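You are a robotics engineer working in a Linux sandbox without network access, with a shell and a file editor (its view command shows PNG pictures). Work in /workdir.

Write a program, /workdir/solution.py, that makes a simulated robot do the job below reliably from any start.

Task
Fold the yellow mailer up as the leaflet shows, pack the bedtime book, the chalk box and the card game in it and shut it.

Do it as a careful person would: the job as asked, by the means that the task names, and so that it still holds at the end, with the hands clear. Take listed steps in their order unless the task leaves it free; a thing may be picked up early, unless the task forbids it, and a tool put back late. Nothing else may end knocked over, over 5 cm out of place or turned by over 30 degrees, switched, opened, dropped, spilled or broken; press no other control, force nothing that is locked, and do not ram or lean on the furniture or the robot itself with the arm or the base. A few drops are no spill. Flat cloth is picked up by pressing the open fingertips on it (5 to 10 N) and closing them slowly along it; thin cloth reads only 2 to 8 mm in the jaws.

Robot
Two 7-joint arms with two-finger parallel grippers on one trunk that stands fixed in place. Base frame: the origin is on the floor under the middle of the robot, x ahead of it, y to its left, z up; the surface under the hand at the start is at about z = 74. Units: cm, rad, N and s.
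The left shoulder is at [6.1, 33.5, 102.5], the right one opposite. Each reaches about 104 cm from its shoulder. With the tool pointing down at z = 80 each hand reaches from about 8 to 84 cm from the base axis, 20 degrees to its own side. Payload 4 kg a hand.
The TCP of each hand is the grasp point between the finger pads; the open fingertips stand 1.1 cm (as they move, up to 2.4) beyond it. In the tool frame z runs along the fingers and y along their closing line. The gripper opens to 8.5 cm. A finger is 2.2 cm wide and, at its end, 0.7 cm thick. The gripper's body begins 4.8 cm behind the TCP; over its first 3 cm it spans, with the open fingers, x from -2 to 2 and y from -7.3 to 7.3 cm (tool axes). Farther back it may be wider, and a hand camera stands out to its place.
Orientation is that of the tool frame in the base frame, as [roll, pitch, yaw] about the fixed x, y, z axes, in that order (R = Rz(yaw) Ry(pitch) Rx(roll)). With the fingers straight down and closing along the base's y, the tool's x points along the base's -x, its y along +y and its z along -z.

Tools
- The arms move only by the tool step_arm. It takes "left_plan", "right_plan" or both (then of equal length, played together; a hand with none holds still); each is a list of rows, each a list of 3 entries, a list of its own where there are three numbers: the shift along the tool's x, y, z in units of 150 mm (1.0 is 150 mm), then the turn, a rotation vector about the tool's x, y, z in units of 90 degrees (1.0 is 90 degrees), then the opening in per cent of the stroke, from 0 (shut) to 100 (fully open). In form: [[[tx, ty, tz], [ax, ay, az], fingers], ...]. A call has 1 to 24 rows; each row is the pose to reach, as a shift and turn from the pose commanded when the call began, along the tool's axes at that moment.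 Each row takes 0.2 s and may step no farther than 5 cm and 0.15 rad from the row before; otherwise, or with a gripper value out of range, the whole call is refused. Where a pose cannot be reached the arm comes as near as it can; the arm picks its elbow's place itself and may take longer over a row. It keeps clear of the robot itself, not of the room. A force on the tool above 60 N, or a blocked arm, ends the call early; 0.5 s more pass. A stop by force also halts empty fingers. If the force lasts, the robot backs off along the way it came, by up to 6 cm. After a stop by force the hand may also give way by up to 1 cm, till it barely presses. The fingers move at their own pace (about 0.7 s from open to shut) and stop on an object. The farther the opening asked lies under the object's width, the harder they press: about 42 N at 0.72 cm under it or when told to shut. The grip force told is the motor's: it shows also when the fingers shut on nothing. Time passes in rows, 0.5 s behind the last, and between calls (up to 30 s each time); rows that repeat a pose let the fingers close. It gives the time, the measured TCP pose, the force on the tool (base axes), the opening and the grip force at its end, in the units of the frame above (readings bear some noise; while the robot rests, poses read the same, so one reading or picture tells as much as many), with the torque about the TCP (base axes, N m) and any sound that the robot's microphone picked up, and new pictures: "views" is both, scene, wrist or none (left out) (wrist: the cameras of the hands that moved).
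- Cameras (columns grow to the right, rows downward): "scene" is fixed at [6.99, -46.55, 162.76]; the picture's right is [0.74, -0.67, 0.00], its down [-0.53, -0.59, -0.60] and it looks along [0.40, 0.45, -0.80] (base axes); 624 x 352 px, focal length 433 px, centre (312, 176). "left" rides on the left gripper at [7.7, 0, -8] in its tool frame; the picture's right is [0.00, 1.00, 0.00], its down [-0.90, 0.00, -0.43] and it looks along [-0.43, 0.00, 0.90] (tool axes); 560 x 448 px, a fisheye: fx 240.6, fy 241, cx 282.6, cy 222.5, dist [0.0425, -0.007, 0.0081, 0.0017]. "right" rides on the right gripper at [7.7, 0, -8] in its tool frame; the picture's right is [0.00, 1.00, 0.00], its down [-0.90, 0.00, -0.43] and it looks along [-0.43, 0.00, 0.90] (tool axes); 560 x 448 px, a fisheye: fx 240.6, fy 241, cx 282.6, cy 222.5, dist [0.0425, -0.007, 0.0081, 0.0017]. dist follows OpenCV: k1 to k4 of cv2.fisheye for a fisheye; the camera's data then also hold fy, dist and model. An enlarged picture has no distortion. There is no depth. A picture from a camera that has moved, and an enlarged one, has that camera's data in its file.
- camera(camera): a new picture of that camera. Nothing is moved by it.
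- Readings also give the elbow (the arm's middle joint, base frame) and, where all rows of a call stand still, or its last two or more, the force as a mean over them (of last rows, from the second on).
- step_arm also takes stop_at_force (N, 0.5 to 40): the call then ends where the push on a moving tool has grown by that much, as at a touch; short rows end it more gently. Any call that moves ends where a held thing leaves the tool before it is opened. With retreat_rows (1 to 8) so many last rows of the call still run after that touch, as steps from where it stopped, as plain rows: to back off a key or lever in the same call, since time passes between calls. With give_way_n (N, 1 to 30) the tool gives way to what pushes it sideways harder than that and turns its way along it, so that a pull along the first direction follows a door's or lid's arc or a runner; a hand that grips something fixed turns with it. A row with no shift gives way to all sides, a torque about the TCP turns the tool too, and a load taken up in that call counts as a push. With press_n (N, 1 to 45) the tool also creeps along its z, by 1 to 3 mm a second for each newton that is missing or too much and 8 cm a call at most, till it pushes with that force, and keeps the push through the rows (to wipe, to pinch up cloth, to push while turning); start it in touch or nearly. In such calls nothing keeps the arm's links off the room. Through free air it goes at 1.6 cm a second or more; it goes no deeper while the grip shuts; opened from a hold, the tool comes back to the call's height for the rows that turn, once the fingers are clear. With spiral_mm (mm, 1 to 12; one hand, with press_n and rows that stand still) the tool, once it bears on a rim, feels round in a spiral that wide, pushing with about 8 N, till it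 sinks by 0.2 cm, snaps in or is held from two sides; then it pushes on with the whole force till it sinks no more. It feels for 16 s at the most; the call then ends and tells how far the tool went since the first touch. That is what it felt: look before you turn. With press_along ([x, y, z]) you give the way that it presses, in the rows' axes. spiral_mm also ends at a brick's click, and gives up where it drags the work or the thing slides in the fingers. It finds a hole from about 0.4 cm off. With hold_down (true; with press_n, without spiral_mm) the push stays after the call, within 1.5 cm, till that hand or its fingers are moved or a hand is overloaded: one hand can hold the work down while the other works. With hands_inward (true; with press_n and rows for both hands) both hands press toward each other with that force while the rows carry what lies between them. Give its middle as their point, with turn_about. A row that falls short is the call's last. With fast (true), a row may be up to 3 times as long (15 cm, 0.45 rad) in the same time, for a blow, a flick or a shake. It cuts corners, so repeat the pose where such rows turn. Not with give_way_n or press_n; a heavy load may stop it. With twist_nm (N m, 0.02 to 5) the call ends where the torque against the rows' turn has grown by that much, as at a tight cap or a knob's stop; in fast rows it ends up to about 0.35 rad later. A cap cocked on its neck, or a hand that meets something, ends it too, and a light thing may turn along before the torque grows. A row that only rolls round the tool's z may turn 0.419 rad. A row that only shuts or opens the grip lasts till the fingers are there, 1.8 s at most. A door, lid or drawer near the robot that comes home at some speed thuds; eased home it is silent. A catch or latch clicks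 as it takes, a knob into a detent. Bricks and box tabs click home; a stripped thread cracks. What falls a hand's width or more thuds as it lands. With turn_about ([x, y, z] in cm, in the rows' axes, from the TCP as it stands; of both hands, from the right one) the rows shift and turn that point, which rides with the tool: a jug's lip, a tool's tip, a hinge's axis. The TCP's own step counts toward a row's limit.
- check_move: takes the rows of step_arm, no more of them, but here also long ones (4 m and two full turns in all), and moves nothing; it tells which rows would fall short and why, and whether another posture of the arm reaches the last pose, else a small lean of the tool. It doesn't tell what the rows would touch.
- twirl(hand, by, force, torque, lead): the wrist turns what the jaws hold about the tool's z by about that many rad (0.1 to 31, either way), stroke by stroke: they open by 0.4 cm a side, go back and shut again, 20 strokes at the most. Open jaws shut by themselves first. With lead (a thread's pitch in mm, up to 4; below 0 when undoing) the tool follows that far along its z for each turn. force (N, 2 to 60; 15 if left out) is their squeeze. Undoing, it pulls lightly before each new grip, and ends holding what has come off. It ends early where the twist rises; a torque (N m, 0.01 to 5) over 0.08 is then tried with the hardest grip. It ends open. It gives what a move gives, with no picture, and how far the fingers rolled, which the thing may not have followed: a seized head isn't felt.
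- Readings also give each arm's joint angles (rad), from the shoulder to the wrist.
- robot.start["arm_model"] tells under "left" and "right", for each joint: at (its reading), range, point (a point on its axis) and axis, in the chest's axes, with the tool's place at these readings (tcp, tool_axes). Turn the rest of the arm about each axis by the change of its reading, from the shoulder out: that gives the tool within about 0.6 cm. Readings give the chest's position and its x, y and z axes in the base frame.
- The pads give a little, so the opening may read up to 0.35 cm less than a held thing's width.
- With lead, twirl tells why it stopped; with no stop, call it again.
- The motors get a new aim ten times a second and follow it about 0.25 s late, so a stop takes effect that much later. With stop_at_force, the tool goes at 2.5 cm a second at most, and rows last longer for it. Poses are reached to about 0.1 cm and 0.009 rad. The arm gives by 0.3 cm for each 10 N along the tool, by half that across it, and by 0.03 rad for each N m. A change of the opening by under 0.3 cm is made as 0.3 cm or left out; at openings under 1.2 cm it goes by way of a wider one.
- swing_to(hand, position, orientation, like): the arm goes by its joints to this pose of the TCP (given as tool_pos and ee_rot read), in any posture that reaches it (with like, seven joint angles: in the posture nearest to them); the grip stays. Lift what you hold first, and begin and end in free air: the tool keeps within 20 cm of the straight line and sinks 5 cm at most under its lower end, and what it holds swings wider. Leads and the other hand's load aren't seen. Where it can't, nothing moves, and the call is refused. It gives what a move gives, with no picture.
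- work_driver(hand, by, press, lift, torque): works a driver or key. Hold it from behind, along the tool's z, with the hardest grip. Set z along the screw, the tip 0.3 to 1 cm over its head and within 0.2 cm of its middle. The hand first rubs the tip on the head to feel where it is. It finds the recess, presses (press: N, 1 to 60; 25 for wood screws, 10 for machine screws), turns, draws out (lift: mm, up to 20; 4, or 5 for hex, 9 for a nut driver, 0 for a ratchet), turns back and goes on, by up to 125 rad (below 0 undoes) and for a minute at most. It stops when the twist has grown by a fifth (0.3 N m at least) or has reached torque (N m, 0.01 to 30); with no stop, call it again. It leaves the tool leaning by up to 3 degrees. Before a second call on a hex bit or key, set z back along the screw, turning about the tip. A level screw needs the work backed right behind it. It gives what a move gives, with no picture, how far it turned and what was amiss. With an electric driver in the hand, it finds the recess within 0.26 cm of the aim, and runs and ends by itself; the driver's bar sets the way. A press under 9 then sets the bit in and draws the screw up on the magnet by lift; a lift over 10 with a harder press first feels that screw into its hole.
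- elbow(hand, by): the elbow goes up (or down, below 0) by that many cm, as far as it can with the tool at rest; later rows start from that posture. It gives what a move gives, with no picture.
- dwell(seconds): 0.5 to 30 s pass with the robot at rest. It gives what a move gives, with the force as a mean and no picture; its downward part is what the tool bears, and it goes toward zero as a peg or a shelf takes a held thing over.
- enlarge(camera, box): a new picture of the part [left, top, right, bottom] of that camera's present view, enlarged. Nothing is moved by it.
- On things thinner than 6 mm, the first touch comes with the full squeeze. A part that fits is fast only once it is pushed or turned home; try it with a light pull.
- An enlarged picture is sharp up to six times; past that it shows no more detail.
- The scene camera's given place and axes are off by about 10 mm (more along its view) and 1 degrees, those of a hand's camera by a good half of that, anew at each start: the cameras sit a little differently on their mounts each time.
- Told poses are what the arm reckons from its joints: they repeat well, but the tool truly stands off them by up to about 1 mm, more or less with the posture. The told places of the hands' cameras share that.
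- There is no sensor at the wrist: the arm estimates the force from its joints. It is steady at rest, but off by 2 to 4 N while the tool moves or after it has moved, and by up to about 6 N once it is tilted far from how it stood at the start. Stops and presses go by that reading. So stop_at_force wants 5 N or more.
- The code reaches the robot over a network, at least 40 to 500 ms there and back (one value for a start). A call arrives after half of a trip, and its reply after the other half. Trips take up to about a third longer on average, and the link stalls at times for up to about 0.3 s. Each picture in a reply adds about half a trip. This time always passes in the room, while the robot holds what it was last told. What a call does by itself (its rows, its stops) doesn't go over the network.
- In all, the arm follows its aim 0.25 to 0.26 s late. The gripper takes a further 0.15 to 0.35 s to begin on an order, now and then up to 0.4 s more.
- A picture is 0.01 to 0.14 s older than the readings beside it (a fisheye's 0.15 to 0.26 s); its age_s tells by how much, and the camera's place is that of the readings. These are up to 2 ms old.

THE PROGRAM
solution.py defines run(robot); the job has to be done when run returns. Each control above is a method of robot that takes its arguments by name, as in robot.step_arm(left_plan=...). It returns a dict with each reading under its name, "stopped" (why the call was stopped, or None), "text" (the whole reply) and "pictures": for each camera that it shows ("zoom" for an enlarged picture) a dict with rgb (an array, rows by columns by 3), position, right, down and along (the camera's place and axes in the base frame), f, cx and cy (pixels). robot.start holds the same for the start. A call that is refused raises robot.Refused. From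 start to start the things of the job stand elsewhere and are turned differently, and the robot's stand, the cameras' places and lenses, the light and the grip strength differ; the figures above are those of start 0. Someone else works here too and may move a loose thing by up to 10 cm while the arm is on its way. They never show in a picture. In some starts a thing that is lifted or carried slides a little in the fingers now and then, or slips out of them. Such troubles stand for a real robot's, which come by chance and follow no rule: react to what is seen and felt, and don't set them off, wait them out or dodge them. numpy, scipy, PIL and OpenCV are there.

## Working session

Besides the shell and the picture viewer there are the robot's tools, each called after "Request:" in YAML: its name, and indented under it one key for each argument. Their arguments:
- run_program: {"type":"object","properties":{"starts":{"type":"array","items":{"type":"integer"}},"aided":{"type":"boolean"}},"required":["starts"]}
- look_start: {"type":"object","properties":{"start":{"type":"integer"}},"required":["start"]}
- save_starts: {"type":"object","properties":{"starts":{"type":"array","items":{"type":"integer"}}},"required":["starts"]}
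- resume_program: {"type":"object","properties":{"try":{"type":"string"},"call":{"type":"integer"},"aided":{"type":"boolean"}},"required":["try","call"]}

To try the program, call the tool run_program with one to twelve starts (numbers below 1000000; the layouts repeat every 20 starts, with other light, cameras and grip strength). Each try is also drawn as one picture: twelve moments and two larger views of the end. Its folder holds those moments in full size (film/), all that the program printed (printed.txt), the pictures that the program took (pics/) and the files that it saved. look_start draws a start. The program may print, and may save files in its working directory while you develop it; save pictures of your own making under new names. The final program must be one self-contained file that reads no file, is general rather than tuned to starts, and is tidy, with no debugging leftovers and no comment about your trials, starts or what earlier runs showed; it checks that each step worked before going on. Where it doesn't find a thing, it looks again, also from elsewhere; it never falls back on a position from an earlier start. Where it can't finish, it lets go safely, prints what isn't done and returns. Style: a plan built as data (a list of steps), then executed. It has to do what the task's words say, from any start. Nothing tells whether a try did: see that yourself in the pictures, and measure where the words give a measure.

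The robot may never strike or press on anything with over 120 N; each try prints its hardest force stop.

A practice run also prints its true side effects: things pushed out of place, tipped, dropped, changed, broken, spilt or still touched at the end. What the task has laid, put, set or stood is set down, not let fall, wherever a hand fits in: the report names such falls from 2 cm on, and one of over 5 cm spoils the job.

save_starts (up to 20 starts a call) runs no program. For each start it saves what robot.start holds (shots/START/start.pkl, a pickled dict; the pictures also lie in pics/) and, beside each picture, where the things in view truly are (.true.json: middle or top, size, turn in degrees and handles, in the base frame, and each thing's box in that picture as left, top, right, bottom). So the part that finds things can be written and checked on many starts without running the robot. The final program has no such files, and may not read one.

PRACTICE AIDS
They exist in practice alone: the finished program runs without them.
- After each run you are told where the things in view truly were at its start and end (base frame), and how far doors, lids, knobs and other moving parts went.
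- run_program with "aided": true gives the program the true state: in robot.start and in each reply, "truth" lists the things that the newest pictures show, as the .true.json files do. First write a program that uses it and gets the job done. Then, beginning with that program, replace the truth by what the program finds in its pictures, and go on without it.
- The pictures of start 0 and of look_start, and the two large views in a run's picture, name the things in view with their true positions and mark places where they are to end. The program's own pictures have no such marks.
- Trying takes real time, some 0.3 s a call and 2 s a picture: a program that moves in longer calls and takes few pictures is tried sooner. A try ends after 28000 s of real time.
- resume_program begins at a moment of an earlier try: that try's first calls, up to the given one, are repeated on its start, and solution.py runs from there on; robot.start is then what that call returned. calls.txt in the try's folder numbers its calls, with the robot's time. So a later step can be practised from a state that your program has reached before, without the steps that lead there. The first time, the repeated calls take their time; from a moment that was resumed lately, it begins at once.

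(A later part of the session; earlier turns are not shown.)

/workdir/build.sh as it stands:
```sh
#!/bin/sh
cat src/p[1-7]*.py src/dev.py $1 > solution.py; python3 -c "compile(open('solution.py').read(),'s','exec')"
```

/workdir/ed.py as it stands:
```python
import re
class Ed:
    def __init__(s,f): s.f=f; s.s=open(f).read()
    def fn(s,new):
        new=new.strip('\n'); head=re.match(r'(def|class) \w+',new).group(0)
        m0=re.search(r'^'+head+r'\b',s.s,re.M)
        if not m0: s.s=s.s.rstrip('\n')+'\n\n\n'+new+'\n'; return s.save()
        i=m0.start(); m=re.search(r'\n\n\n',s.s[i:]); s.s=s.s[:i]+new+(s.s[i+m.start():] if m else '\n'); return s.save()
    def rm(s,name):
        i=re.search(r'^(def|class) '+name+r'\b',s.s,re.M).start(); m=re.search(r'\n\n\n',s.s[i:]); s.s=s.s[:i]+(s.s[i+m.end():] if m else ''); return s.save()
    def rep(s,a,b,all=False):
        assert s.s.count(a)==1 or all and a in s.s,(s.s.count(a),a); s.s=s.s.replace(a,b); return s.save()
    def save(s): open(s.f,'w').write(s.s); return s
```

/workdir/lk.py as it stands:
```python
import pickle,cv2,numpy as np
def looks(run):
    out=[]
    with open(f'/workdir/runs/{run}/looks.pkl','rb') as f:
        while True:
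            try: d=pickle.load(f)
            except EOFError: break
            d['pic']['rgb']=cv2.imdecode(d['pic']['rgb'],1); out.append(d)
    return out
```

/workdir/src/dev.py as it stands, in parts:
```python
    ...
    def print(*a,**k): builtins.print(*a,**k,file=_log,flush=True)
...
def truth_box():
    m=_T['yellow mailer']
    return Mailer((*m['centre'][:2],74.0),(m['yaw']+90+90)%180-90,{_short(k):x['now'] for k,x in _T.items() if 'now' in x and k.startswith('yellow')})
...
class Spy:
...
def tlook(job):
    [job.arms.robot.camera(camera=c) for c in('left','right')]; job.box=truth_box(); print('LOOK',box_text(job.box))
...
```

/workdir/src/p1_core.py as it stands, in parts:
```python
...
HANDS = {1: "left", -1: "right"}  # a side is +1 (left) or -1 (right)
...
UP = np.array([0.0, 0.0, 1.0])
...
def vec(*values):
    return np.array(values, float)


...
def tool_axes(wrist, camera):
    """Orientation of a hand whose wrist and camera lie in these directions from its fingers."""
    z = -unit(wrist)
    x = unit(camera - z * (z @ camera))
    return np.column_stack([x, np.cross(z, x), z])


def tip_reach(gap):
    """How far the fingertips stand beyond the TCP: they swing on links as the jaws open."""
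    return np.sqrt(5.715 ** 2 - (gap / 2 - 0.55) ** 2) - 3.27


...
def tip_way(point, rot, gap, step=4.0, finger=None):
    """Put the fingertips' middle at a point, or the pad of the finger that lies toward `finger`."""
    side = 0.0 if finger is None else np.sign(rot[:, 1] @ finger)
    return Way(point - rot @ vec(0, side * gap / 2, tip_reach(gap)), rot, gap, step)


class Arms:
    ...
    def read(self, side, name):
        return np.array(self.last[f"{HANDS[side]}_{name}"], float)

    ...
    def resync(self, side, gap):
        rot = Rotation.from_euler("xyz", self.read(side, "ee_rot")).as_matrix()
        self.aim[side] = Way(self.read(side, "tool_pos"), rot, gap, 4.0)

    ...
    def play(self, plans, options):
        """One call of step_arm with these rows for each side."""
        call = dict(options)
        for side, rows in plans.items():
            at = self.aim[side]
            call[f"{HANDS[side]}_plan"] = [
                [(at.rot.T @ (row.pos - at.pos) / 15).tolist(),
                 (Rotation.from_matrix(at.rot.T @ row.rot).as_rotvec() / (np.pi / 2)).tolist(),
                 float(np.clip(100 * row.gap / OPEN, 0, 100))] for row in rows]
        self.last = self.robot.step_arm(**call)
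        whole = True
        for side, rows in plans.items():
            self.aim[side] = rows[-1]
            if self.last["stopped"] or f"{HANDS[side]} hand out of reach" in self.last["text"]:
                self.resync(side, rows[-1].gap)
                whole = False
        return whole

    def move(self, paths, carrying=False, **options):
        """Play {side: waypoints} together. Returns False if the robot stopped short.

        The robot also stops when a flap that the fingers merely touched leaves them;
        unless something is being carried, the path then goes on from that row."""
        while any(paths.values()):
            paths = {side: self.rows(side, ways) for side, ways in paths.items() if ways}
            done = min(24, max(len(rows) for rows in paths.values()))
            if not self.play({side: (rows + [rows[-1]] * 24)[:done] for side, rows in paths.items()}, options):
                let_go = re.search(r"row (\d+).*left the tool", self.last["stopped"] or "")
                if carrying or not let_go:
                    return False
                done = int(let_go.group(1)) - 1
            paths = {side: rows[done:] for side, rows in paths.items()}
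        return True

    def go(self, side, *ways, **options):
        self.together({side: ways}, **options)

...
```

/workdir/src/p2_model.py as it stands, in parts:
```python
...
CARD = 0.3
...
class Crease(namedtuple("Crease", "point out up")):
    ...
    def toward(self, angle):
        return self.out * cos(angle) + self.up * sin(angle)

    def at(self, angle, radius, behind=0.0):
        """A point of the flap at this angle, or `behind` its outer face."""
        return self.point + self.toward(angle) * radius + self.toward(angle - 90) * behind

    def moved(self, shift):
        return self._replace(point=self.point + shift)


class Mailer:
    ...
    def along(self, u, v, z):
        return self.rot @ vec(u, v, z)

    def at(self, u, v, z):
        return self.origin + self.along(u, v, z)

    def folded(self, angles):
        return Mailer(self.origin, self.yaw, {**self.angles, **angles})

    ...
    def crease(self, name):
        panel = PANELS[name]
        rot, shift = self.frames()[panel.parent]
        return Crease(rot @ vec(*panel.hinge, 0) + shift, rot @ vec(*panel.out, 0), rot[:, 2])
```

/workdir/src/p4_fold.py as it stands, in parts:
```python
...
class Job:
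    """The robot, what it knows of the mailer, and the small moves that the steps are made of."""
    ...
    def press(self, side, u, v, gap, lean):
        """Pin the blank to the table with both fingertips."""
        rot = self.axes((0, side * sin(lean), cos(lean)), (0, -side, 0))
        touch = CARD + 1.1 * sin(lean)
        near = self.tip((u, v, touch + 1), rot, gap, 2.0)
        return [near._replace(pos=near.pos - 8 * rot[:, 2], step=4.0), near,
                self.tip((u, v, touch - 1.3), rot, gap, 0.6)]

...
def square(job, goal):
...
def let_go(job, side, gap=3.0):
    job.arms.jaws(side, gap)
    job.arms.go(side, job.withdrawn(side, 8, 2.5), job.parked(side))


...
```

```bash
cd /workdir && grep -h -E 'lift_edge' -r runs/*/log.txt --with-filename | sed 's/runs\///; s/\/log.txt//' | cut -c1-135 | awk '!/lift_edge:1[12]/' | tail -n 50; sed -n 1,200p mock.py | head -150
```

```text
013_start1:[29] lift_edge:7 t80 R[ -4 -12   6] g3.8 (40.6 26.0 0.1 -14 t0)   
013_start1:[30] lift_edge:9 t84 R[-1  2  2] g3.5 (40.6 26.0 0.1 -14 t0) rfe=33  
013_start14:[10] lift_edge:7 t26 R[-4 -8  8] g3.7 (40.0 25.9 0.1 -13 t0)   
013_start14:[11] lift_edge:9 t30 R[-1  2  1] g3.6 (40.0 25.9 0.1 -13 t0) rbe=29  
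013_start14:[29] lift_edge:7 t78 R[ -6 -13  11] g3.7 (39.8 25.9 0.1 -14 t0)   
013_start14:[30] lift_edge:9 t82 R[0 2 1] g3.5 (39.8 25.9 0.1 -14 t0) rfe=28  
013_start4:[11] lift_edge:7 t26 R[ 1 -5  4] g3.6 (42.7 23.3 0.1 21 t0)   
013_start4:[12] lift_edge:9 t30 R[-3  1  3] g3.5 (42.7 23.3 0.1 21 t0) rbe=31  
013_start9:[9] lift_edge:7 t23 R[ 1 -9  4] g3.6 (46.2 25.3 0.1 0 t0)   
013_start9:[10] lift_edge:9 t26 R[ 1  0 -1] g3.5 (46.2 25.3 0.1 0 t0) rbe=31  
013_start9:[29] lift_edge:7 t72 R[ -1 -14   6] g3.7 (46.1 25.4 0.1 -1 t0)   
013_start9:[30] lift_edge:9 t77 R[1 0 0] g3.5 (46.1 25.4 0.1 -1 t0) rfe=34  
017_start1:[8] lift_edge:7 t23 R[-7  2  4] g3.6 e123 (44.3 23.9 0.1 -8 t0)   
017_start1:[9] lift_edge:9 t27 R[1 0 2] g3.5 e124 (45.1 23.8 0.1 -8 t0) f=20  
017_start1:[11] lift_edge:7 t34 R[-3 -9  6] g3.7 e126 (45.1 23.8 0.1 -8 t0)   
017_start1:[12] lift_edge:9 t38 R[-1  1  1] g3.5 e127 (45.1 23.8 0.1 -8 t0) rbe=30  
019_start1:[7] lift_edge:7 t22 R[-8  2  4] g3.6 e123 (43.8 23.9 0.0 -10 t0)   
019_start1:[8] lift_edge:9 t26 R[0 1 0] g3.5 e124 (43.9 23.8 0.0 -10 t0) f=12  
019_start1:[15] lift_edge:7 t54 R[-4 -9  6] g3.7 e127 (43.9 23.8 0.0 -10 t0)   
019_start1:[16] lift_edge:9 t58 R[-2  0  1] g3.5 e128 (43.9 23.8 0.0 -10 t0) rbe=29  
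020_start1:[7] lift_edge:8 t24 R[-7  1  3] g3.6 e123 (44.3 25.3 0.0 -2 t0)   
020_start1:[8] lift_edge:9 t26 R[0 1 0] g3.5 e124 (44.4 25.3 0.0 -2 t0)   
020_start1:[9] lift_edge:10 t30 R[0 0 0] g3.5 e124 (44.4 25.3 0.0 -2 t0)   
020_start1:[16] lift_edge:8 t58 R[-3 -9  5] g3.7 e124 (44.4 25.3 0.0 -2 t0)   
020_start1:[17] lift_edge:9 t60 R[0 0 1] g3.5 e125 (44.4 25.3 0.0 -2 t0)   
020_start1:[18] lift_edge:10 t64 R[0 1 1] g3.5 e125 (44.4 25.3 0.0 -2 t0)   
022_start1:[7] lift_edge:8 t24 R[-7  0  4] g3.6 e125 (44.3 25.3 0.0 -2 t0)   
022_start1:[8] lift_edge:9 t26 R[-1  2  0] g3.5 e127 (44.4 25.3 0.0 -2 t0)   
025_start1:[7] lift_edge:8 t24 R[-10   0   5] g3.6 e125 (44.3 25.3 0.0 -2 t0)   
025_start1:[8] lift_edge:9 t27 R[-11  -3   8] g3.7 e127 (44.5 25.3 0.0 -1 t0) f=61  
025_start1:[17] lift_edge:8 t61 R[ -2 -13   6] g3.8 e123 (44.5 25.3 0.0 -1 t0)   
025_start1:[18] lift_edge:9 t63 R[-2 -9 12] g3.7 e123 (44.5 25.3 0.0 -1 t0) rbe=66  
028_start1:[7] lift_edge:8 t24 R[-10   0   5] g3.6 e125 (44.3 25.3 0.0 -2 t0)   
028_start1:[8] lift_edge:9 t26 R[-10  -4   8] g3.7 e126 (44.5 25.2 0.0 -1 t0) f=61  
028_start1:[17] lift_edge:8 t60 R[ -2 -14   7] g3.8 e123 (44.5 25.3 0.0 -1 t0)   
028_start1:[18] lift_edge:9 t63 R[ -4 -10  13] g3.7 e124 (44.6 25.3 0.0 -1 t0) rbe=67  
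033_start11:[24] lift_edge:8 t39 R[-6  1  4] g3.7 e123 (47.8 27.6 0.0 -2 t0)   
033_start11:[25] lift_edge:9 t42 R[ 0  1 -1] g3.5 e124 (48.0 27.5 0.0 -1 t0)   
033_start17:[24] lift_edge:8 t38 R[-7 -2  7] g3.7 e124 (43.4 26.8 0.0 -1 t0)   
033_start17:[25] lift_edge:9 t41 R[-9 -6 10] g3.7 e126 (43.5 26.8 0.0 -1 t0) f=61  
033_start17:[34] lift_edge:8 t75 R[ -1 -10   9] g3.8 e121 (43.5 26.8 0.0 -1 t0)   
033_start17:[35] lift_edge:9 t78 R[-4 -7 16] g3.7 e121 (43.5 26.8 0.0 -1 t0) rbe=66  
033_start3:[23] lift_edge:8 t35 R[-7 -1  5] g3.7 e125 (44.1 26.7 0.0 0 t0)   
033_start3:[24] lift_edge:9 t38 R[-7 -5 13] g3.7 e127 (44.4 26.7 0.0 1 t0) f=62  
033_start3:[33] lift_edge:8 t71 R[ -2 -12   6] g3.8 e122 (44.4 26.7 0.0 1 t0)   
033_start3:[34] lift_edge:9 t73 R[ 1 -7 12] g3.7 e122 (44.4 26.8 0.0 1 t0) rbe=67  
033_start7:[23] lift_edge:8 t39 R[-10  -3   3] g3.6 e124 (47.9 27.0 0.0 1 t0)   
033_start7:[24] lift_edge:9 t40 R[-3 -1  2] g3.4 e123 (48.2 27.1 0.0 1 t0)  ['stopped in row 1 (right hand): the held thing left the to
033_start7:[25] lift_edge:9 t42 R[-1 -1  1] g3.6 e124 (48.8 27.1 0.0 1 t0)  ['stopped in row 5 (right hand): the held thing left the to
033_start7:[26] lift_edge:9 t45 R[-2 -1 -1] g3.6 e125 (48.8 27.1 0.0 1 t0)   
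"""local physics mock (dev only)"""
import numpy as np, mujoco, pickle, copy
from scipy.spatial.transform import Rotation as Rot
from PIL import Image
import cv2
exec(open('src/p1_core.py').read()+open('src/p2_model.py').read())
LONG={'front':'front wall','back':'back wall','lid':'lid','tuck':'tuck flap'}
for h in('left','right'):
    for a,b in {'front ear':'front ear','back ear':'back ear','wing':'lid wing','outer':'outer wall','top':'wall top','inner':'inner wall'}.items(): LONG[h+' '+a]=h+' '+b
S=lambda v:' '.join('%.6f'%x for x in np.ravel(v))
AM=pickle.load(open('shots/0/start.pkl','rb'))['arm_model']
def fk(h,q):
    m=AM[h]; R=np.eye(3); t=np.zeros(3); ax=[]; pt=[]
    for a,p,q0,qq in zip(m['axis'],m['point'],m['at'],q):
        a=np.array(a); p=np.array(p); ax.append(R@a); pt.append(R@p+t+[0,0,102.5])
        F=cv2.Rodrigues(a/np.linalg.norm(a)*(qq-q0))[0]; t=t+R@(p-F@p); R=R@F
    return R@m['tcp']+t+[0,0,102.5],R@np.array(m['tool_axes']).T,np.array(ax),np.array(pt)
def ik(h,q,p,R):
    lo,hi=np.array(AM[h]['range']).T
    for it in range(25):
        P,Q,ax,pt=fk(h,q); e=np.r_[p-P,30*Rot.from_matrix(R@Q.T).as_rotvec()]
        if np.linalg.norm(e)<0.03 and it>1: break
        J=np.vstack([np.cross(ax,P-pt).T,30*ax.T]); w=np.ones(7)
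        x=(2*q-lo-hi)/(hi-lo); g=-0.06*x**7+0.0004*np.r_[np.cross(ax,pt[3]-pt)[:3,2],0,0,0,0]
        if it>1: g=g*0
        for k in range(3):
            Jw=J*w; dq=g*w+Jw.T@np.linalg.solve(Jw@Jw.T+np.eye(6),e-Jw@g)
            bad=((q+dq<lo)|(q+dq>hi))&(w>0)
            if not bad.any(): break
            w[bad]=0
        q=np.clip(q+dq*min(1,0.3/np.abs(dq).max()),lo,hi)
    return q,np.linalg.norm(e)
class Mock:
    class Refused(Exception): pass
    def __init__(s,c=(43,26),yaw=0,k=0.95,set_=0.535,mu=1.0,mut=0.4,muc=0.35,err=(0,0,0),useik=True,items=False):
        s.err=err; s.set=set_; s.useik=useik; meshes=[]; s.len={}
        def mesh(name,pts): meshes.append('<mesh name="%s" vertex="%s"/>'%(name,S(np.array(pts)/100)))
        def body(n):
            p=PANELS[n]; h=np.array(p.hinge,float); o=np.array(p.outline,float)-h
            ph=np.array(PANELS[p.parent].hinge,float) if p.parent else None
            out=np.array(p.out,float); ax=np.array([out[1],-out[0]])
            if p.parent:
                root=abs(o@out)<1e-6; L=np.ptp(o[root]@ax); o[root]+=out*0.16
            for m,q in PANELS.items():
                if q.parent==n:
                    oo=np.array(q.out,float); on=abs((o+h-q.hinge)@oo)<1e-6; o[on]-=oo*0.16
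            if len(o)==4 and 'inner' not in n: g='type="box" pos="%s" size="%s"'%(S(np.r_[o.mean(0),0]/100),S(np.r_[np.ptp(o,axis=0)/2,0.145]/100))
            else: mesh(n,[(*x,z) for x in o for z in(-.145,.145)]); g='type="mesh" mesh="%s"'%n
            x='<body name="%s" pos="%s" %s>'%(n,S((np.r_[h-ph,0] if p.parent else np.r_[c,74.15])/100),'' if p.parent else 'euler="0 0 %f"'%np.radians(yaw))
            if p.parent:
                kk=k*L/100
                x+='<joint name="%s" axis="%s" stiffness="%f" frictionloss="%f" damping="%f" armature="%g" range="-1.0 3.1" solreffriction="0.004 1" solimpfriction="0.999 0.999 0.001"/>'%(n,S(np.r_[ax,0]),kk,kk*np.radians(8.9),kk*0.03,kk*4e-4)
            else: x+='<freejoint name="base"/>'
            x+='<geom name="%s" %s density="200" friction="%f" contype="1" conaffinity="7"/>'%(n,g,muc)
            return x+''.join(body(m) for m,q in PANELS.items() if q.parent==n)+'</body>'
        def box(n,x,y,z,ct,fr=0.5):
            b=np.array([x,y,z],float); return '<geom name="%s" type="box" pos="%s" size="%s" friction="%f" mass="0.02" contype="%d" conaffinity="%d"/>'%(n,S(b.mean(1)/100),S(abs(b[:,1]-b[:,0])/200),fr,ct,7-ct)
        def grip(h,ct):
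            x='<body name="%s" gravcomp="1"><inertial pos="0 0 0" mass="1" diaginertia=".01 .01 .01"/>'%h
            for i in range(3): x+='<joint name="%s%d" type="slide" axis="%s" stiffness="%d" damping="70"/>'%(h,i,S(np.eye(3)[i]),(1600,1600,2400)[i])
            x+='<joint name="%sb" type="ball" stiffness="33" damping="1"/>'%h
            x+=box(h+' palm',(-3.75,3.75),(-4.25,4.25),(-13.8,-6.3),ct)+box(h+' cam',(5.5,10.5),(-2.3,2.3),(-11.5,-6.8),ct)+box(h+' plug',(-5.5,0),(-2,2),(-13.5,-9.5),ct)+box(h+' vis',(0,7.5),(-4.5,4.5),(-18,-14.5),ct)
            x+='<geom name="%s wrist" type="capsule" fromto="0 0 -0.18 0 0 -0.31" size="0.047" mass="0.01" contype="%d" conaffinity="%d"/>'%(h,ct,7-ct)
            for sg,f in((1,'a'),(-1,'b')):
                n=h+f
                x+=box(n+' link',(-2,2),(-.5,.5),(-2.4,2.4),ct)
                mesh(n,[(a*w,sg*y,z) for a in(-1,1) for w,y,z in((1.1,.3,-3.75),(1.1,1.3,-3.75),(1.4,.3,-5.3),(1.4,2.6,-5.3))])
                x+='<body name="%s" gravcomp="1"><joint name="%sy" type="slide" axis="0 %d 0" damping="150" armature="1"/><joint name="%sz" type="slide" axis="0 0 1" stiffness="50000" damping="300" armature="1"/>'%(n,n,sg,n)
                x+=box(n+' pad',(-1.1,1.1),(0,sg*.75),(-3.75,0),ct,mu)+box(n+' step',(-.8,.8),(sg*.7,sg*1.3),(-3.75,-.5),ct,mu)
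                x+='<geom name="%s fol" type="mesh" mesh="%s" mass="0.01" friction="0.8" contype="%d" conaffinity="%d"/></body>'%(n,n,ct,7-ct)
            return x+'</body>'
        B=body('base')+grip('left',2)+grip('right',4)
        if items: B+='<body pos="%s"><freejoint/><geom name="stack" type="box" size=".046 .028 .024" mass="0.05" contype="1" conaffinity="7"/></body>'%S(np.r_[c[0]+.4,c[1],76.75]/100)
        xml='''<mujoco><compiler angle="radian"/><option timestep="0.001" integrator="implicitfast" cone="elliptic" impratio="10"><flag midphase="disable"/></option>
        <default><geom solref="0.003 1" solimp="0.99 0.999 0.0005"/></default><asset>%s</asset><worldbody><geom name="table" type="plane" size="2 2 .1" pos="0 0 .74" friction="%f" contype="1" conaffinity="7"/>%s</worldbody>
        <equality><joint joint1="leftay" joint2="leftby" solref="0.003 1"/><joint joint1="rightay" joint2="rightby" solref="0.003 1"/></equality>
        <actuator>%s</actuator></mujoco>'''%(''.join(meshes),mut,B,''.join('<position joint="%s" kp="20000" forcerange="-42 42"/>'%j for j in('leftay','leftby','rightay','rightby')))
        s.m=mujoco.MjModel.from_xml_string(xml); s.d=mujoco.MjData(s.m)
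        s.names=[n for n in PANELS if n!='base']; s.qa=np.array([s.m.joint(n).qposadr[0] for n in s.names]); s.lock=set()
        R0=np.diag([-1.,1,-1]); s.cmd={'left':[np.array([53.2,11.15,97.5]),R0,100],'right':[np.array([52.35,-34.5,98.5]),R0,100]}
        s.g={h:8.5 for h in s.cmd}; s.q={h:np.array(AM[h]['at']) for h in s.cmd}; s.gq={h:[8.5]*25 for h in s.cmd}
        s.ids={h:dict(t=s.m.joint(h+'0').qposadr[0],y=[s.m.joint(h+f+'y').qposadr[0] for f in'ab'],l=[s.m.geom(h+f+' link').id for f in'ab']) for h in s.cmd}
        for h in s.cmd:
            for l in s.ids[h]['l']: s.m.geom_sameframe[l]=0
            s.d.qpos[s.ids[h]['y']]=0.0425; s.aim(h,*s.cmd[h]); t=s.ids[h]['t']; s.d.qpos[t:t+7]=s.m.qpos_spring[t:t+7]
        s.frames=[]; s.touch={}; s.warn={}; s.peak={'left':0,'right':0}
        for i in range(20): s.tick()
        s.start=s.reply()
    def preset(s,ang,refs={}):
        for n,a in ang.items():
            i=s.m.joint(n).qposadr[0]; s.d.qpos[i]=np.radians(a); s.m.qpos_spring[i]=np.radians(refs.get(n,max(0,a-10)))
        for i in range(30): s.tick()
        s.start=s.reply()
    def aim(s,h,p,R,g,quat=None):
        I=s.ids[h]; t=I['t']; s.m.qpos_spring[t:t+3]=p/100; s.m.qpos_spring[t+3:t+7]=np.roll(Rot.from_matrix(R).as_quat(),1) if quat is None else quat
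        s.gq[h].append(g*.085); gg=s.gq[h].pop(0); s.g[h]+=min(.12,max(-.12,gg-s.g[h])); i=0 if h=='left' else 2; s.d.ctrl[i:i+2]=s.g[h]/200
        gap=max(0,s.d.qpos[I['y'][0]]*200); e=tip_reach(gap)
        if abs(gap-I.get('gap',-1))>0.01:
          I['gap']=gap
          for sg,y,l in zip((1,-1),I['y'],I['l']):
            s.m.qpos_spring[y+1]=e/100; a=np.array([gap/2+2.1,e-5.1]); b=np.array([5.5+gap*.12,-6.6-gap*.22]); mid=(a+b)/2; an=np.arctan2(b[0]-a[0],a[1]-b[1])*sg
            s.m.geom_pos[l]=[0,sg*mid[0]/100,mid[1]/100]; s.m.geom_quat[l]=[np.cos(an/2),np.sin(an/2),0,0]
    def ang(s): return dict(zip(s.names,np.degrees(s.d.qpos[s.qa])))
    def tick(s):
        mujoco.mj_step(s.m,s.d,10); q=s.d.qpos[s.qa]; r=s.m.qpos_spring[s.qa]
        s.mx=np.maximum(getattr(s,'mx',0*q),np.maximum(abs(q),(abs(r)+.122)/.58*(abs(r)>.01))); e=.122+(.955-s.set)*s.mx
        s.m.qpos_spring[s.qa]=r+(np.clip(r,q-e,q+e)-r)*0.01/1.5; s.m.dof_frictionloss[s.qa-1]=s.m.jnt_stiffness[s.m.dof_jntid[s.qa-1]]*(.01+.06*s.mx)
    def note(s):
        f=np.zeros(6)
        for i,c in enumerate(s.d.contact):
            a,b=sorted([s.m.geom(g).name for g in c.geom],key=lambda n:n in PANELS or n=='table')
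            if 'table' in(a,b) and (a in PANELS or b in PANELS): continue
            mujoco.mj_contactForce(s.m,s.d,i,f)
            if f[0]>0.1: s.touch[a,b]=max(s.touch.get((a,b),0),f[0])
        A=s.ang()
        for h in s.cmd:
            s.peak[h]=max(s.peak[h],np.linalg.norm(s.force(h)))
            if h not in s.lock and A[h+' top']+A[h+' inner']>160:
                M=Mailer((0,0,0),0,A); R,t=M.frames()[h+' inner']; sg=1 if h=='left' else -1
                if abs((R@[0,sg*24.92,0]+t)[1]*sg-9.1)<0.3:
                    s.lock.add(h); s.sound='click'
                    for n in('outer','top','inner'): j=s.m.joint(h+' '+n); j.range[:]=np.radians([88.5,91.5])
        s.frames.append((s.d.qpos.copy(),s.m.geom_pos.copy(),s.m.geom_quat.copy()))
    def force(s,h):
        v=s.m.joint(h+'0').dofadr[0]; return s.d.qfrc_constraint[v:v+3].copy()
    def reply(s,text='',stopped=None):
        r=dict(clock=s.d.time,text=text,stopped=stopped,pictures={})
        for h in s.cmd:
            b=s.d.body(h); r[h+'_tool_pos']=b.xpos*100; r[h+'_ee_rot']=Rot.from_matrix(b.xmat.reshape(3,3)).as_euler('xyz'); r[h+'_force']=s.force(h).round(1).tolist()
            r[h+'_finger_gap']=round(s.d.qpos[s.ids[h]['y']].sum()*100,2); r[h+'_joint angles']=s.q[h].round(2).tolist(); r[h+'_elbow']=fk(h,s.q[h])[3][3].round(1).tolist()
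        b=s.d.body('base'); R=b.xmat.reshape(3,3)
        r['truth']=[dict(name='yellow mailer',centre=(b.xpos*100+[s.err[0],s.err[1],0]).round(1).tolist(),yaw=round(np.degrees(np.arctan2(R[1,0],R[0,0]))-90+s.err[2],1),tilt=round(np.degrees(np.arccos(min(1,R[2,2])))))]+[dict(name='yellow mailer '+LONG[n],now=round(a)) for n,a in s.ang().items()]
        return r
    def camera(s,camera): return s.reply()
    def elbow(s,**k): return s.reply()
    def dwell(s,seconds):
        for i in range(int(seconds*100)): s.tick()
        s.note(); return s.reply()
    def step_arm(s,left_plan=None,right_plan=None,views=None,stop_at_force=None,**kw):
        P={h:p for h,p in(('left',left_plan),('right',right_plan)) if p}; c0=copy.deepcopy(s.cmd); n=len(list(P.values())[0]); s.sound=''; stopped=None
        f0={h:s.force(h) for h in P}
        for i in range(n+2):
            prev=copy.deepcopy(s.cmd); T=20
            for h,p in P.items():
                if i<n and not stopped:
                    t,a,g=p[i]; s.cmd[h]=[c0[h][0]+c0[h][1]@t*15,c0[h][1]@Rot.from_rotvec(np.array(a)*np.pi/2).as_matrix(),g]
                    if s.useik:
                        s.q[h],e=ik(h,s.q[h],*s.cmd[h][:2]); lo,hi=np.array(AM[h]['range']).T; mg=np.minimum(s.q[h]-lo,hi-s.q[h]); mg[3]=min(mg[3],(s.q[h][3]-.3)/2)
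                        if e>0.3: s.warn[h+' UNREACHED']=round(max(e,s.warn.get(h+' UNREACHED',0)),1)
                        for j in np.where(mg<0.12)[0]: s.warn['%s j%d'%(h,j+1)]=round(s.q[h][j],2)
```

```bash
cd /workdir && python3 - <<'E'
from ed import Ed
e=Ed('src/p1_core.py')
e.rep('''        whole = True
        for side, rows in plans.items():
            self.aim[side] = rows[-1]
            if self.last["stopped"] or f"{HANDS[side]} hand out of reach" in self.last["text"]:
                self.resync(side, rows[-1].gap)
                whole = False
        return whole
''','''        self.aim.update({side: rows[-1] for side, rows in plans.items()})
        short = [side for side, hand in HANDS.items()
                 if self.last["stopped"] or f"{hand} hand out of reach" in self.last["text"]]
        for side in short:
            self.resync(side, self.aim[side].gap)
        return not short
''')
e.rep('''            if not self.play({side: (rows + [rows[-1]] * 24)[:done] for side, rows in paths.items()}, options):
''','''            idle = {side: [way] for side, way in self.aim.items() if side not in paths}
            if not self.play({side: (rows + [rows[-1]] * 24)[:done] for side, rows in paths.items()}, options):
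''')
e.rep('''                done = int(let_go.group(1)) - 1
''','''                if idle:
                    self.play(idle, {})
                done = int(let_go.group(1)) - 1
''')
E
cat > e.py <<'E'
def run(robot):
    job=Job(Spy(robot)); tlook(job); a=job.arms; L,R=1,-1
    square(job,vec(47,27,74)); tlook(job)
    a.go(L,*job.press(L,7,3,5.0,45))
    for kind,tilt,gap,depth,bear in [('pad',82,3.5,.2,.9),('pad',82,3.5,.5,.6),('pad',82,3.5,.5,.9),('pad',82,3.5,.5,1.2),('pad',85,6,.2,.6),('pad',85,6,.2,.9),('pad',85,6,.5,.9),('pad',85,6,.5,1.2),('pad',76,3.5,.5,.9),
             ('back',90,0,.2,.9),('back',90,0,.5,.9),('back',98,0,.3,.9),('back',86,0,.3,.9)]:
        box=truth_box(); crease=box.folded({'front':0}).crease('front').moved(box.along(0,-3.5,0))
        rot=tool_axes(crease.toward(tilt),box.along(0,1,0)); length=7.25+(0.75 if kind=='back' else 0)
        def pad(angle,radius,height,step): return tip_way(crease.at(angle,radius)+(height-CARD/2)*UP,rot,gap,step,crease.out)
        clear,bearing=length+.8,length-bear
        a.go(R,pad(0,clear,3,4.0),pad(0,clear,0.8,2.5),pad(0,clear,-depth,0.5)); f0=a.read(R,'force'); z0=a.read(R,'tool_pos')[2]-tip_reach(gap)
        a.go(R,pad(0,bearing,-depth,0.4)); f1=a.read(R,'force'); e=a.read(R,'tool_pos')-a.aim[R].pos
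        a.go(R,pad(5,bearing,-depth,0.35),pad(15,bearing,-depth,0.7))
        print('RES',kind,tilt,gap,depth,bear,f0.round(),'%.2f'%z0,f1.round(),(10*e).round(),a.read(R,'force').round(),truth_box().angles['front'])
        a.go(R,pad(5,clear,0,1.0),pad(0,clear+.5,2,1.0))
E
./build.sh e.py
```

```text
(no output)
```

Request:
run_program:
  starts: [7,11]
  aided: true

```text
start 7: the program ran to its end; ended at 129 s after 74 calls; force stops 0; side effects: parcel is still touched; parcel back is still touched; picture: runs/034_start7/film.png
truly, at the start (base frame, cm): yellow mailer middle [52.5, 11.3, 74.1], turned -85.0 degrees; bedtime book middle [60.5, -25.4, 75.3], turned -1.0 degrees; yellow mailer inside top [52.9, 11.3, 74.3], turned -85.0 degrees; chalk box middle [69.3, -25.5, 75.3], turned -91.0 degrees; card game middle [78.1, -25.6, 75.3], turned -91.0 degrees; yellow mailer front wall middle [42.7, 10.4, 74.1], turned to 0.0 degrees (shut 90.0, open 0.0); yellow mailer left front ear middle [41.7, 22.6, 74.1], turned to -0.0 degrees (shut 90.0, open 0.0); yellow mailer left outer wall middle [51.2, 24.7, 74.1], turned to 0.0 degrees (shut 90.0, open 0.0); yellow mailer left wall top middle [50.9, 28.7, 74.1], turned to 0.0 degrees (shut 90.0, open 0.0); yellow mailer right front ear middle [44.0, -1.8, 74.1], turned to -0.0 degrees (shut 90.0, open 0.0); yellow mailer left inner wall middle [50.5, 32.6, 74.1], turned to 0.0 degrees (shut 90.0, open 0.0); yellow mailer back wall middle [62.3, 12.2, 74.1], turned to -0.0 degrees (shut 90.0, open 0.0); yellow mailer left back ear middle [61.0, 24.4, 74.1], turned to 0.0 degrees (shut 90.0, open 0.0); yellow mailer right outer wall middle [53.7, -2.2, 74.1], turned to 0.0 degrees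 (shut 90.0, open 0.0); gift tray middle [69.3, -25.5, 74.5], turned -91.0 degrees; yellow mailer right inner wall middle [54.4, -10.0, 74.1], turned to 0.0 degrees (shut 90.0, open 0.0)
truly, at the end (base frame, cm): yellow mailer middle [49.6, 26.9, 74.2], turned -86.0 degrees; bedtime book middle [60.5, -25.4, 75.3], turned -1.0 degrees; yellow mailer inside top [50.0, 26.9, 74.3], turned -86.0 degrees; chalk box middle [69.3, -25.5, 75.3], turned -91.0 degrees; card game middle [78.1, -25.6, 75.3], turned -91.0 degrees; yellow mailer back wall middle [59.4, 27.5, 74.1], turned to -0.0 degrees (shut 90.0, open 0.0); yellow mailer front wall middle [39.8, 26.3, 74.2], turned to 0.1 degrees (shut 90.0, open 0.0); yellow mailer left back ear middle [58.4, 39.8, 74.2], turned to 0.1 degrees (shut 90.0, open 0.0); yellow mailer left outer wall middle [48.7, 40.4, 74.2], turned to 0.3 degrees (shut 90.0, open 0.0); yellow mailer right front ear middle [40.7, 14.0, 74.2], turned to 0.0 degrees (shut 90.0, open 0.0); yellow mailer lid middle [69.0, 28.2, 74.1], turned to 0.0 degrees (shut 90.0, open 0.0); yellow mailer left wall top middle [48.4, 44.4, 74.2], turned to 0.2 degrees (shut 90.0, open 0.0); yellow mailer left lid wing middle [68.2, 39.6, 74.2], turned to 0.0 degrees (shut 90.0, open 0.0); yellow mailer right back ear middle [60.0, 15.3, 74.2], turned to 0.1 degrees (shut 90.0, open 0.0); yellow mailer left front ear middle [39.1, 38.5, 74.2], turned to -0.0 degrees (shut 90.0, open 0.0); yellow mailer left inner wall middle [48.2, 48.3, 74.2], turned to 0.1 degrees (shut 90.0, open 0.0)
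truly, parts that move: yellow mailer front wall turns from 90 (shut) to 0 (open) degrees: 0 at the start, 0 to 11.4 on the way, 0.1 at the end; yellow mailer left front ear turns from 90 (shut) to 0 (open) degrees: -0 at the start, -0 to -0 on the way, -0 at the end; yellow mailer left outer wall turns from 90 (shut) to 0 (open) degrees: 0 at the start, 0 to 0.3 on the way, 0.3 at the end; yellow mailer left wall top turns from 90 (shut) to 0 (open) degrees: 0 at the start, 0 to 0.2 on the way, 0.2 at the end; yellow mailer right front ear turns from 90 (shut) to 0 (open) degrees: -0 at the start, -0 to 0.1 on the way, 0 at the end; yellow mailer left inner wall turns from 90 (shut) to 0 (open) degrees: 0 at the start, 0 to 0.1 on the way, 0.1 at the end; yellow mailer back wall turns from 90 (shut) to 0 (open) degrees: -0 at the start, -0 to 1.6 on the way, -0 at the end; yellow mailer left back ear turns from 90 (shut) to 0 (open) degrees: 0 at the start, 0 to 0.1 on the way, 0.1 at the end

start 11: the program ran to its end; ended at 114 s after 61 calls; force stops 0; side effects: parcel is still touched; parcel back is still touched; picture: runs/034_start11/film.png
truly, at the start (base frame, cm): yellow mailer middle [51.1, 26.1, 74.1], turned -133.0 degrees; bedtime book middle [65.0, -14.9, 75.3], turned 169.0 degrees; yellow mailer inside top [51.4, 25.9, 74.3], turned -133.0 degrees; chalk box middle [56.4, -13.2, 75.3], turned 79.0 degrees; card game middle [47.8, -11.5, 75.3], turned 79.0 degrees; yellow mailer left outer wall middle [60.3, 36.1, 74.1], turned to 0.0 degrees (shut 90.0, open 0.0); gift tray middle [56.4, -13.2, 74.5], turned 79.0 degrees; yellow mailer left front ear middle [52.3, 41.7, 74.1], turned to -0.0 degrees (shut 90.0,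 open 0.0); yellow mailer front wall middle [43.9, 32.8, 74.1], turned to 0.0 degrees (shut 90.0, open 0.0); yellow mailer left wall top middle [63.0, 39.0, 74.1], turned to 0.0 degrees (shut 90.0, open 0.0); yellow mailer left back ear middle [66.5, 28.6, 74.1], turned to 0.0 degrees (shut 90.0, open 0.0); yellow mailer back wall middle [58.3, 19.5, 74.1], turned to -0.0 degrees (shut 90.0, open 0.0); yellow mailer left inner wall middle [65.7, 41.9, 74.1], turned to 0.0 degrees (shut 90.0, open 0.0); yellow mailer right lid wing middle [57.6, 4.5, 74.1], turned to 0.0 degrees (shut 90.0, open 0.0); yellow mailer right outer wall middle [41.9, 16.2, 74.1], turned to 0.0 degrees (shut 90.0, open 0.0); yellow mailer right front ear middle [35.7, 23.7, 74.1], turned to -0.0 degrees (shut 90.0, open 0.0)
truly, at the end (base frame, cm): yellow mailer middle [49.0, 27.2, 74.2], turned -87.0 degrees; bedtime book middle [65.0, -14.9, 75.3], turned 169.0 degrees; yellow mailer inside top [49.4, 27.2, 74.3], turned -87.0 degrees; chalk box middle [56.4, -13.2, 75.3], turned 79.0 degrees; card game middle [47.8, -11.5, 75.3], turned 79.0 degrees; yellow mailer back wall middle [58.8, 27.7, 74.1], turned to -0.0 degrees (shut 90.0, open 0.0); yellow mailer front wall middle [39.3, 26.6, 74.2], turned to -0.0 degrees (shut 90.0, open 0.0); yellow mailer left back ear middle [58.0, 40.0, 74.2], turned to 0.1 degrees (shut 90.0, open 0.0); yellow mailer right front ear middle [40.1, 14.4, 74.2], turned to 0.0 degrees (shut 90.0, open 0.0); yellow mailer left outer wall middle [48.2, 40.6, 74.2], turned to 0.0 degrees (shut 90.0, open 0.0); yellow mailer lid middle [68.4, 28.3, 74.1], turned to 0.0 degrees (shut 90.0, open 0.0); yellow mailer left lid wing middle [67.8, 39.7, 74.2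], turned to 0.0 degrees (shut 90.0, open 0.0); yellow mailer left wall top middle [48.0, 44.6, 74.2], turned to 0.1 degrees (shut 90.0, open 0.0); yellow mailer right back ear middle [59.4, 15.5, 74.2], turned to 0.0 degrees (shut 90.0, open 0.0); yellow mailer left front ear middle [38.7, 38.8, 74.2], turned to 0.0 degrees (shut 90.0, open 0.0); yellow mailer left inner wall middle [47.8, 48.5, 74.2], turned to 0.1 degrees (shut 90.0, open 0.0)
truly, parts that move: yellow mailer left outer wall turns from 90 (shut) to 0 (open) degrees: 0 at the start, 0 to 0 on the way, 0 at the end; yellow mailer left front ear turns from 90 (shut) to 0 (open) degrees: -0 at the start, -0 to -0 on the way, 0 at the end; yellow mailer front wall turns from 90 (shut) to 0 (open) degrees: 0 at the start, 0 to 9.7 on the way, -0 at the end; yellow mailer left wall top turns from 90 (shut) to 0 (open) degrees: 0 at the start, 0 to 0.2 on the way, 0.1 at the end; yellow mailer left back ear turns from 90 (shut) to 0 (open) degrees: 0 at the start, 0 to 0.1 on the way, 0.1 at the end; yellow mailer back wall turns from 90 (shut) to 0 (open) degrees: -0 at the start, -0 to 0.5 on the way, -0 at the end; yellow mailer left inner wall turns from 90 (shut) to 0 (open) degrees: 0 at the start, 0 to 0.1 on the way, 0.1 at the end; yellow mailer right lid wing turns from 90 (shut) to 0 (open) degrees: 0 at the start, 0 to 0 on the way, 0 at the end
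```

```bash
cd /workdir && grep -h RES runs/034*/log.txt
```

```text
RES pad 82 3.5 0.2 0.9 [-1. -2.  5.] 74.28 [-7.  1.  4.] [-7.  2.  2.] [-6. -0. -0.] 8.9
RES pad 82 3.5 0.5 0.6 [-0. -2.  8.] 74.28 [-6.  0.  7.] [-5.  2.  5.] [-4.  1. -2.] 7.8
RES pad 82 3.5 0.5 0.9 [-1. -3.  7.] 74.29 [-7. -2.  9.] [-7.  2.  6.] [-7.  1. -1.] 6.7
RES pad 82 3.5 0.5 1.2 [-1. -3.  9.] 74.29 [-11.  -2.   8.] [-10.   3.   5.] [-10.  -2.  -1.] 6.3
RES pad 85 6 0.2 0.6 [2. 0. 2.] 74.28 [-6.  1.  3.] [-5.  1.  2.] [-6.  2. -2.] 9.7
RES pad 85 6 0.2 0.9 [ 1. -1.  2.] 74.29 [-8. -0.  5.] [-7.  1.  1.] [-8.  1. -2.] 9.1
RES pad 85 6 0.5 0.9 [-2. -1.  7.] 74.26 [-6. -1.  7.] [-7.  2.  4.] [-7.  2. -3.] 6.9
RES pad 85 6 0.5 1.2 [ 0. -2.  8.] 74.27 [-10.  -2.   7.] [-10.   2.   4.] [-11.   0.  -2.] 6.2
RES pad 76 3.5 0.5 0.9 [-2. -2.  8.] 74.42 [-9. -3. 10.] [-8.  2.  6.] [-8.  1. -0.] 6.9
RES back 90 0 0.2 0.9 [-0. -2.  3.] 74.00 [-10.  -4.   6.] [-8. -0.  2.] [-9. -0. -2.] 9.6
RES back 90 0 0.5 0.9 [-1. -2.  7.] 73.98 [-8. -2.  9.] [-8.  2.  5.] [-8.  2. -2.] 8.2
RES back 98 0 0.3 0.9 [-1. -2.  6.] 74.01 [-9. -1.  6.] [-7.  1.  3.] [-7.  0. -1.] 9.1
RES back 86 0 0.3 0.9 [-1. -0.  4.] 74.00 [-8. -3.  6.] [-7.  1.  3.] [-8.  1. -2.] 8.7
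RES pad 82 3.5 0.2 0.9 [-0. -1.  2.] 74.00 [-10.  -3.   3.] [-7. -1. -0.] [-7. -5. -4.] 11.0
RES pad 82 3.5 0.5 0.6 [-1. -3.  5.] 73.99 [-10.  -3.   4.] [-7.  1.  2.] [-10.  -2.  -4.] 10.6
RES pad 82 3.5 0.5 0.9 [-1. -2.  4.] 74.00 [-14.  -5.   5.] [-9.  1.  2.] [-11.  -3.  -3.] 10.3
RES pad 82 3.5 0.5 1.2 [-0. -1.  4.] 73.99 [-17.  -5.   6.] [-12.   1.   2.] [-2. -2. -1.] 0.6
RES pad 85 6 0.2 0.6 [-1. -1.  0.] 74.18 [-8. -2.  0.] [-6.  1.  0.] [-8. -3. -4.] 10.8
RES pad 85 6 0.2 0.9 [-1.  0.  1.] 74.10 [-12.  -5.   2.] [-9.  1. -0.] [-11.  -2.  -2.] 10.7
RES pad 85 6 0.5 0.9 [-0. -0.  4.] 73.96 [-13.  -4.   5.] [-9.  1.  1.] [-14.  -4.  -2.] 8.4
RES pad 85 6 0.5 1.2 [-1. -1.  4.] 73.99 [-18.  -6.   6.] [-12.   1.   1.] [-16.  -6.  -2.] 7.8
RES pad 76 3.5 0.5 0.9 [ 1. -0. -0.] 73.95 [-12.  -2.   2.] [-8.  1.  1.] [-12.  -2.  -3.] 8.6
RES back 90 0 0.2 0.9 [-0. -0.  1.] 73.86 [-12.  -4.   2.] [-8.  1.  1.] [-12.  -3.  -3.] 10.0
RES back 90 0 0.5 0.9 [-0. -0.  1.] 73.53 [-20.  -7.   6.] [-13.   0.   2.] [-15.  -5.  -1.] 11.4
RES back 98 0 0.3 0.9 [-1. -2.  1.] 73.73 [-13.  -5.   5.] [-9.  1.  2.] [-14.  -4.  -2.] 10.1
RES back 86 0 0.3 0.9 [-1.  0. -0.] 73.72 [-13.  -5.   3.] [-9.  0.  0.] [-11.  -2.  -3.] 10.1
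```

```bash
cd /workdir && grep -B4 'RES pad 82 3.5 0.5 1.2' runs/034_start7/log.txt | cut -c1-150; cat > e.py <<'E'
def run(robot):
    job=Job(Spy(robot)); a=job.arms; L,R=1,-1
    for top in (2,2,1,2,2,3,3):
        box=truth_box(); crease=box.folded({'front':0}).crease('front').moved(box.along(0,-3.5,0))
        rot=tool_axes(crease.toward(82),box.along(0,1,0)); length=7.25
        def pad(angle,radius,height,step): return tip_way(crease.at(angle,radius)+(height-CARD/2)*UP,rot,3.5,step,crease.out)
        clear,bearing=length+.8,length-.9
        a.go(R,pad(0, clear, 7, 4.0), pad(0, clear, 0.8, 2.5), pad(0, clear, -0.2, 0.5), pad(0, bearing, -0.2, 0.4)); f1=a.read(R,'force')
        a.go(R,pad(5, bearing, -0.2, 0.35), pad(13, bearing, -0.2, 0.7),*[pad(x, bearing + 0.003 * x, -0.2, 1.5) for x in np.linspace(22, 70, 6)[:top]]); e=a.read(R,'tool_pos')-a.aim[R].pos
        print('RES',top,f1.round(),(10*e).round(),a.read(R,'force').round(),truth_box().angles['front'])
        a.go(R,pad(5,clear,0,1.0),pad(0,clear+.5,4,1.0),pad(0,length-1,4,1.0),pad(0,length-1,0,1.0),pad(0,length-1,4,1.0)); print(truth_box().angles['front'])
E
./build.sh e.py
```

```text
[28] run:11 t51 R[-17  -5   6] g3.7 e123 (48.5 27.0 0.1 2 t0)   
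[29] run:12 t53 R[-1  0 -2] g3.4 e124 (48.8 27.0 0.2 2 t1) f=4 ['stopped in row 4 (right hand): the held thing left the tool; the commanded pose is no
[30] run:12 t55 L[ 1  3 27] g5.2 e120 (49.0 27.0 0.0 2 t0) f=0  
[31] run:12 t56 R[-2 -2 -1] g3.4 e124 (49.0 27.0 0.0 2 t0)   
RES pad 82 3.5 0.5 1.2 [-0. -1.  4.] 73.99 [-17.  -5.   6.] [-12.   1.   2.] [-2. -2. -1.] 0.6
```

Request:
resume_program:
  try: "033_start11"
  call: 23
  aided: true

```text
start 11: the program ran to its end; ended at 109 s after 23 calls; force stops 0; side effects: parcel is still touched; picture: runs/035_start11/film.png
truly, at the start (base frame, cm): yellow mailer middle [51.1, 26.1, 74.1], turned -133.0 degrees; bedtime book middle [65.0, -14.9, 75.3], turned 169.0 degrees; yellow mailer inside top [51.4, 25.9, 74.3], turned -133.0 degrees; chalk box middle [56.4, -13.2, 75.3], turned 79.0 degrees; card game middle [47.8, -11.5, 75.3], turned 79.0 degrees; yellow mailer left outer wall middle [60.3, 36.1, 74.1], turned to 0.0 degrees (shut 90.0, open 0.0); gift tray middle [56.4, -13.2, 74.5], turned 79.0 degrees; yellow mailer left front ear middle [52.3, 41.7, 74.1], turned to -0.0 degrees (shut 90.0, open 0.0); yellow mailer front wall middle [43.9, 32.8, 74.1], turned to 0.0 degrees (shut 90.0, open 0.0); yellow mailer left wall top middle [63.0, 39.0, 74.1], turned to 0.0 degrees (shut 90.0, open 0.0); yellow mailer left back ear middle [66.5, 28.6, 74.1], turned to 0.0 degrees (shut 90.0, open 0.0); yellow mailer back wall middle [58.3, 19.5, 74.1], turned to -0.0 degrees (shut 90.0, open 0.0); yellow mailer left inner wall middle [65.7, 41.9, 74.1], turned to 0.0 degrees (shut 90.0, open 0.0); yellow mailer right lid wing middle [57.6, 4.5, 74.1], turned to 0.0 degrees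 (shut 90.0, open 0.0); yellow mailer right outer wall middle [41.9, 16.2, 74.1], turned to 0.0 degrees (shut 90.0, open 0.0); yellow mailer right front ear middle [35.7, 23.7, 74.1], turned to -0.0 degrees (shut 90.0, open 0.0)
truly, at the end (base frame, cm): yellow mailer middle [54.7, 28.2, 74.1], turned -79.0 degrees; bedtime book middle [65.0, -14.9, 75.3], turned 169.0 degrees; yellow mailer inside top [55.1, 28.3, 74.3], turned -79.0 degrees; chalk box middle [56.4, -13.2, 75.3], turned 79.0 degrees; card game middle [47.8, -11.5, 75.3], turned 79.0 degrees; yellow mailer front wall middle [45.1, 26.4, 74.6], turned to 6.5 degrees (shut 90.0, open 0.0); yellow mailer back wall middle [64.3, 30.1, 74.1], turned to -0.0 degrees (shut 90.0, open 0.0); yellow mailer left outer wall middle [52.1, 41.5, 74.2], turned to 0.3 degrees (shut 90.0, open 0.0); yellow mailer right front ear middle [47.6, 14.3, 74.5], turned to -0.1 degrees (shut 90.0, open 0.0); yellow mailer left back ear middle [61.8, 42.1, 74.2], turned to 0.1 degrees (shut 90.0, open 0.0); yellow mailer left front ear middle [42.9, 38.4, 74.5], turned to -0.1 degrees (shut 90.0, open 0.0); yellow mailer left wall top middle [51.4, 45.4, 74.2], turned to 0.1 degrees (shut 90.0, open 0.0); yellow mailer right outer wall middle [57.3, 15.0, 74.2], turned to 0.0 degrees (shut 90.0, open 0.0); yellow mailer right back ear middle [66.5, 18.0, 74.2], turned to 0.0 degrees (shut 90.0, open 0.0); yellow mailer left inner wall middle [50.6, 49.2, 74.2], turned to 0.0 degrees (shut 90.0, open 0.0); yellow mailer lid middle [73.8, 31.9, 74.2], turned to 0.0 degrees (shut 90.0, open 0.0)
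truly, parts that move: yellow mailer left outer wall turns from 90 (shut) to 0 (open) degrees: 0 at the start, 0 to 0.5 on the way, 0.3 at the end; yellow mailer left front ear turns from 90 (shut) to 0 (open) degrees: -0 at the start, -0.1 to -0 on the way, -0.1 at the end; yellow mailer front wall turns from 90 (shut) to 0 (open) degrees: 0 at the start, 0 to 24.5 on the way, 6.5 at the end; yellow mailer left wall top turns from 90 (shut) to 0 (open) degrees: 0 at the start, 0 to 0.2 on the way, 0.1 at the end; yellow mailer left back ear turns from 90 (shut) to 0 (open) degrees: 0 at the start, 0 to 0.1 on the way, 0.1 at the end; yellow mailer back wall turns from 90 (shut) to 0 (open) degrees: -0 at the start, -0 to 4.6 on the way, -0 at the end; yellow mailer left inner wall turns from 90 (shut) to 0 (open) degrees: 0 at the start, 0 to 0.1 on the way, 0 at the end; yellow mailer right lid wing turns from 90 (shut) to 0 (open) degrees: 0 at the start, 0 to 0 on the way, 0 at the end
```

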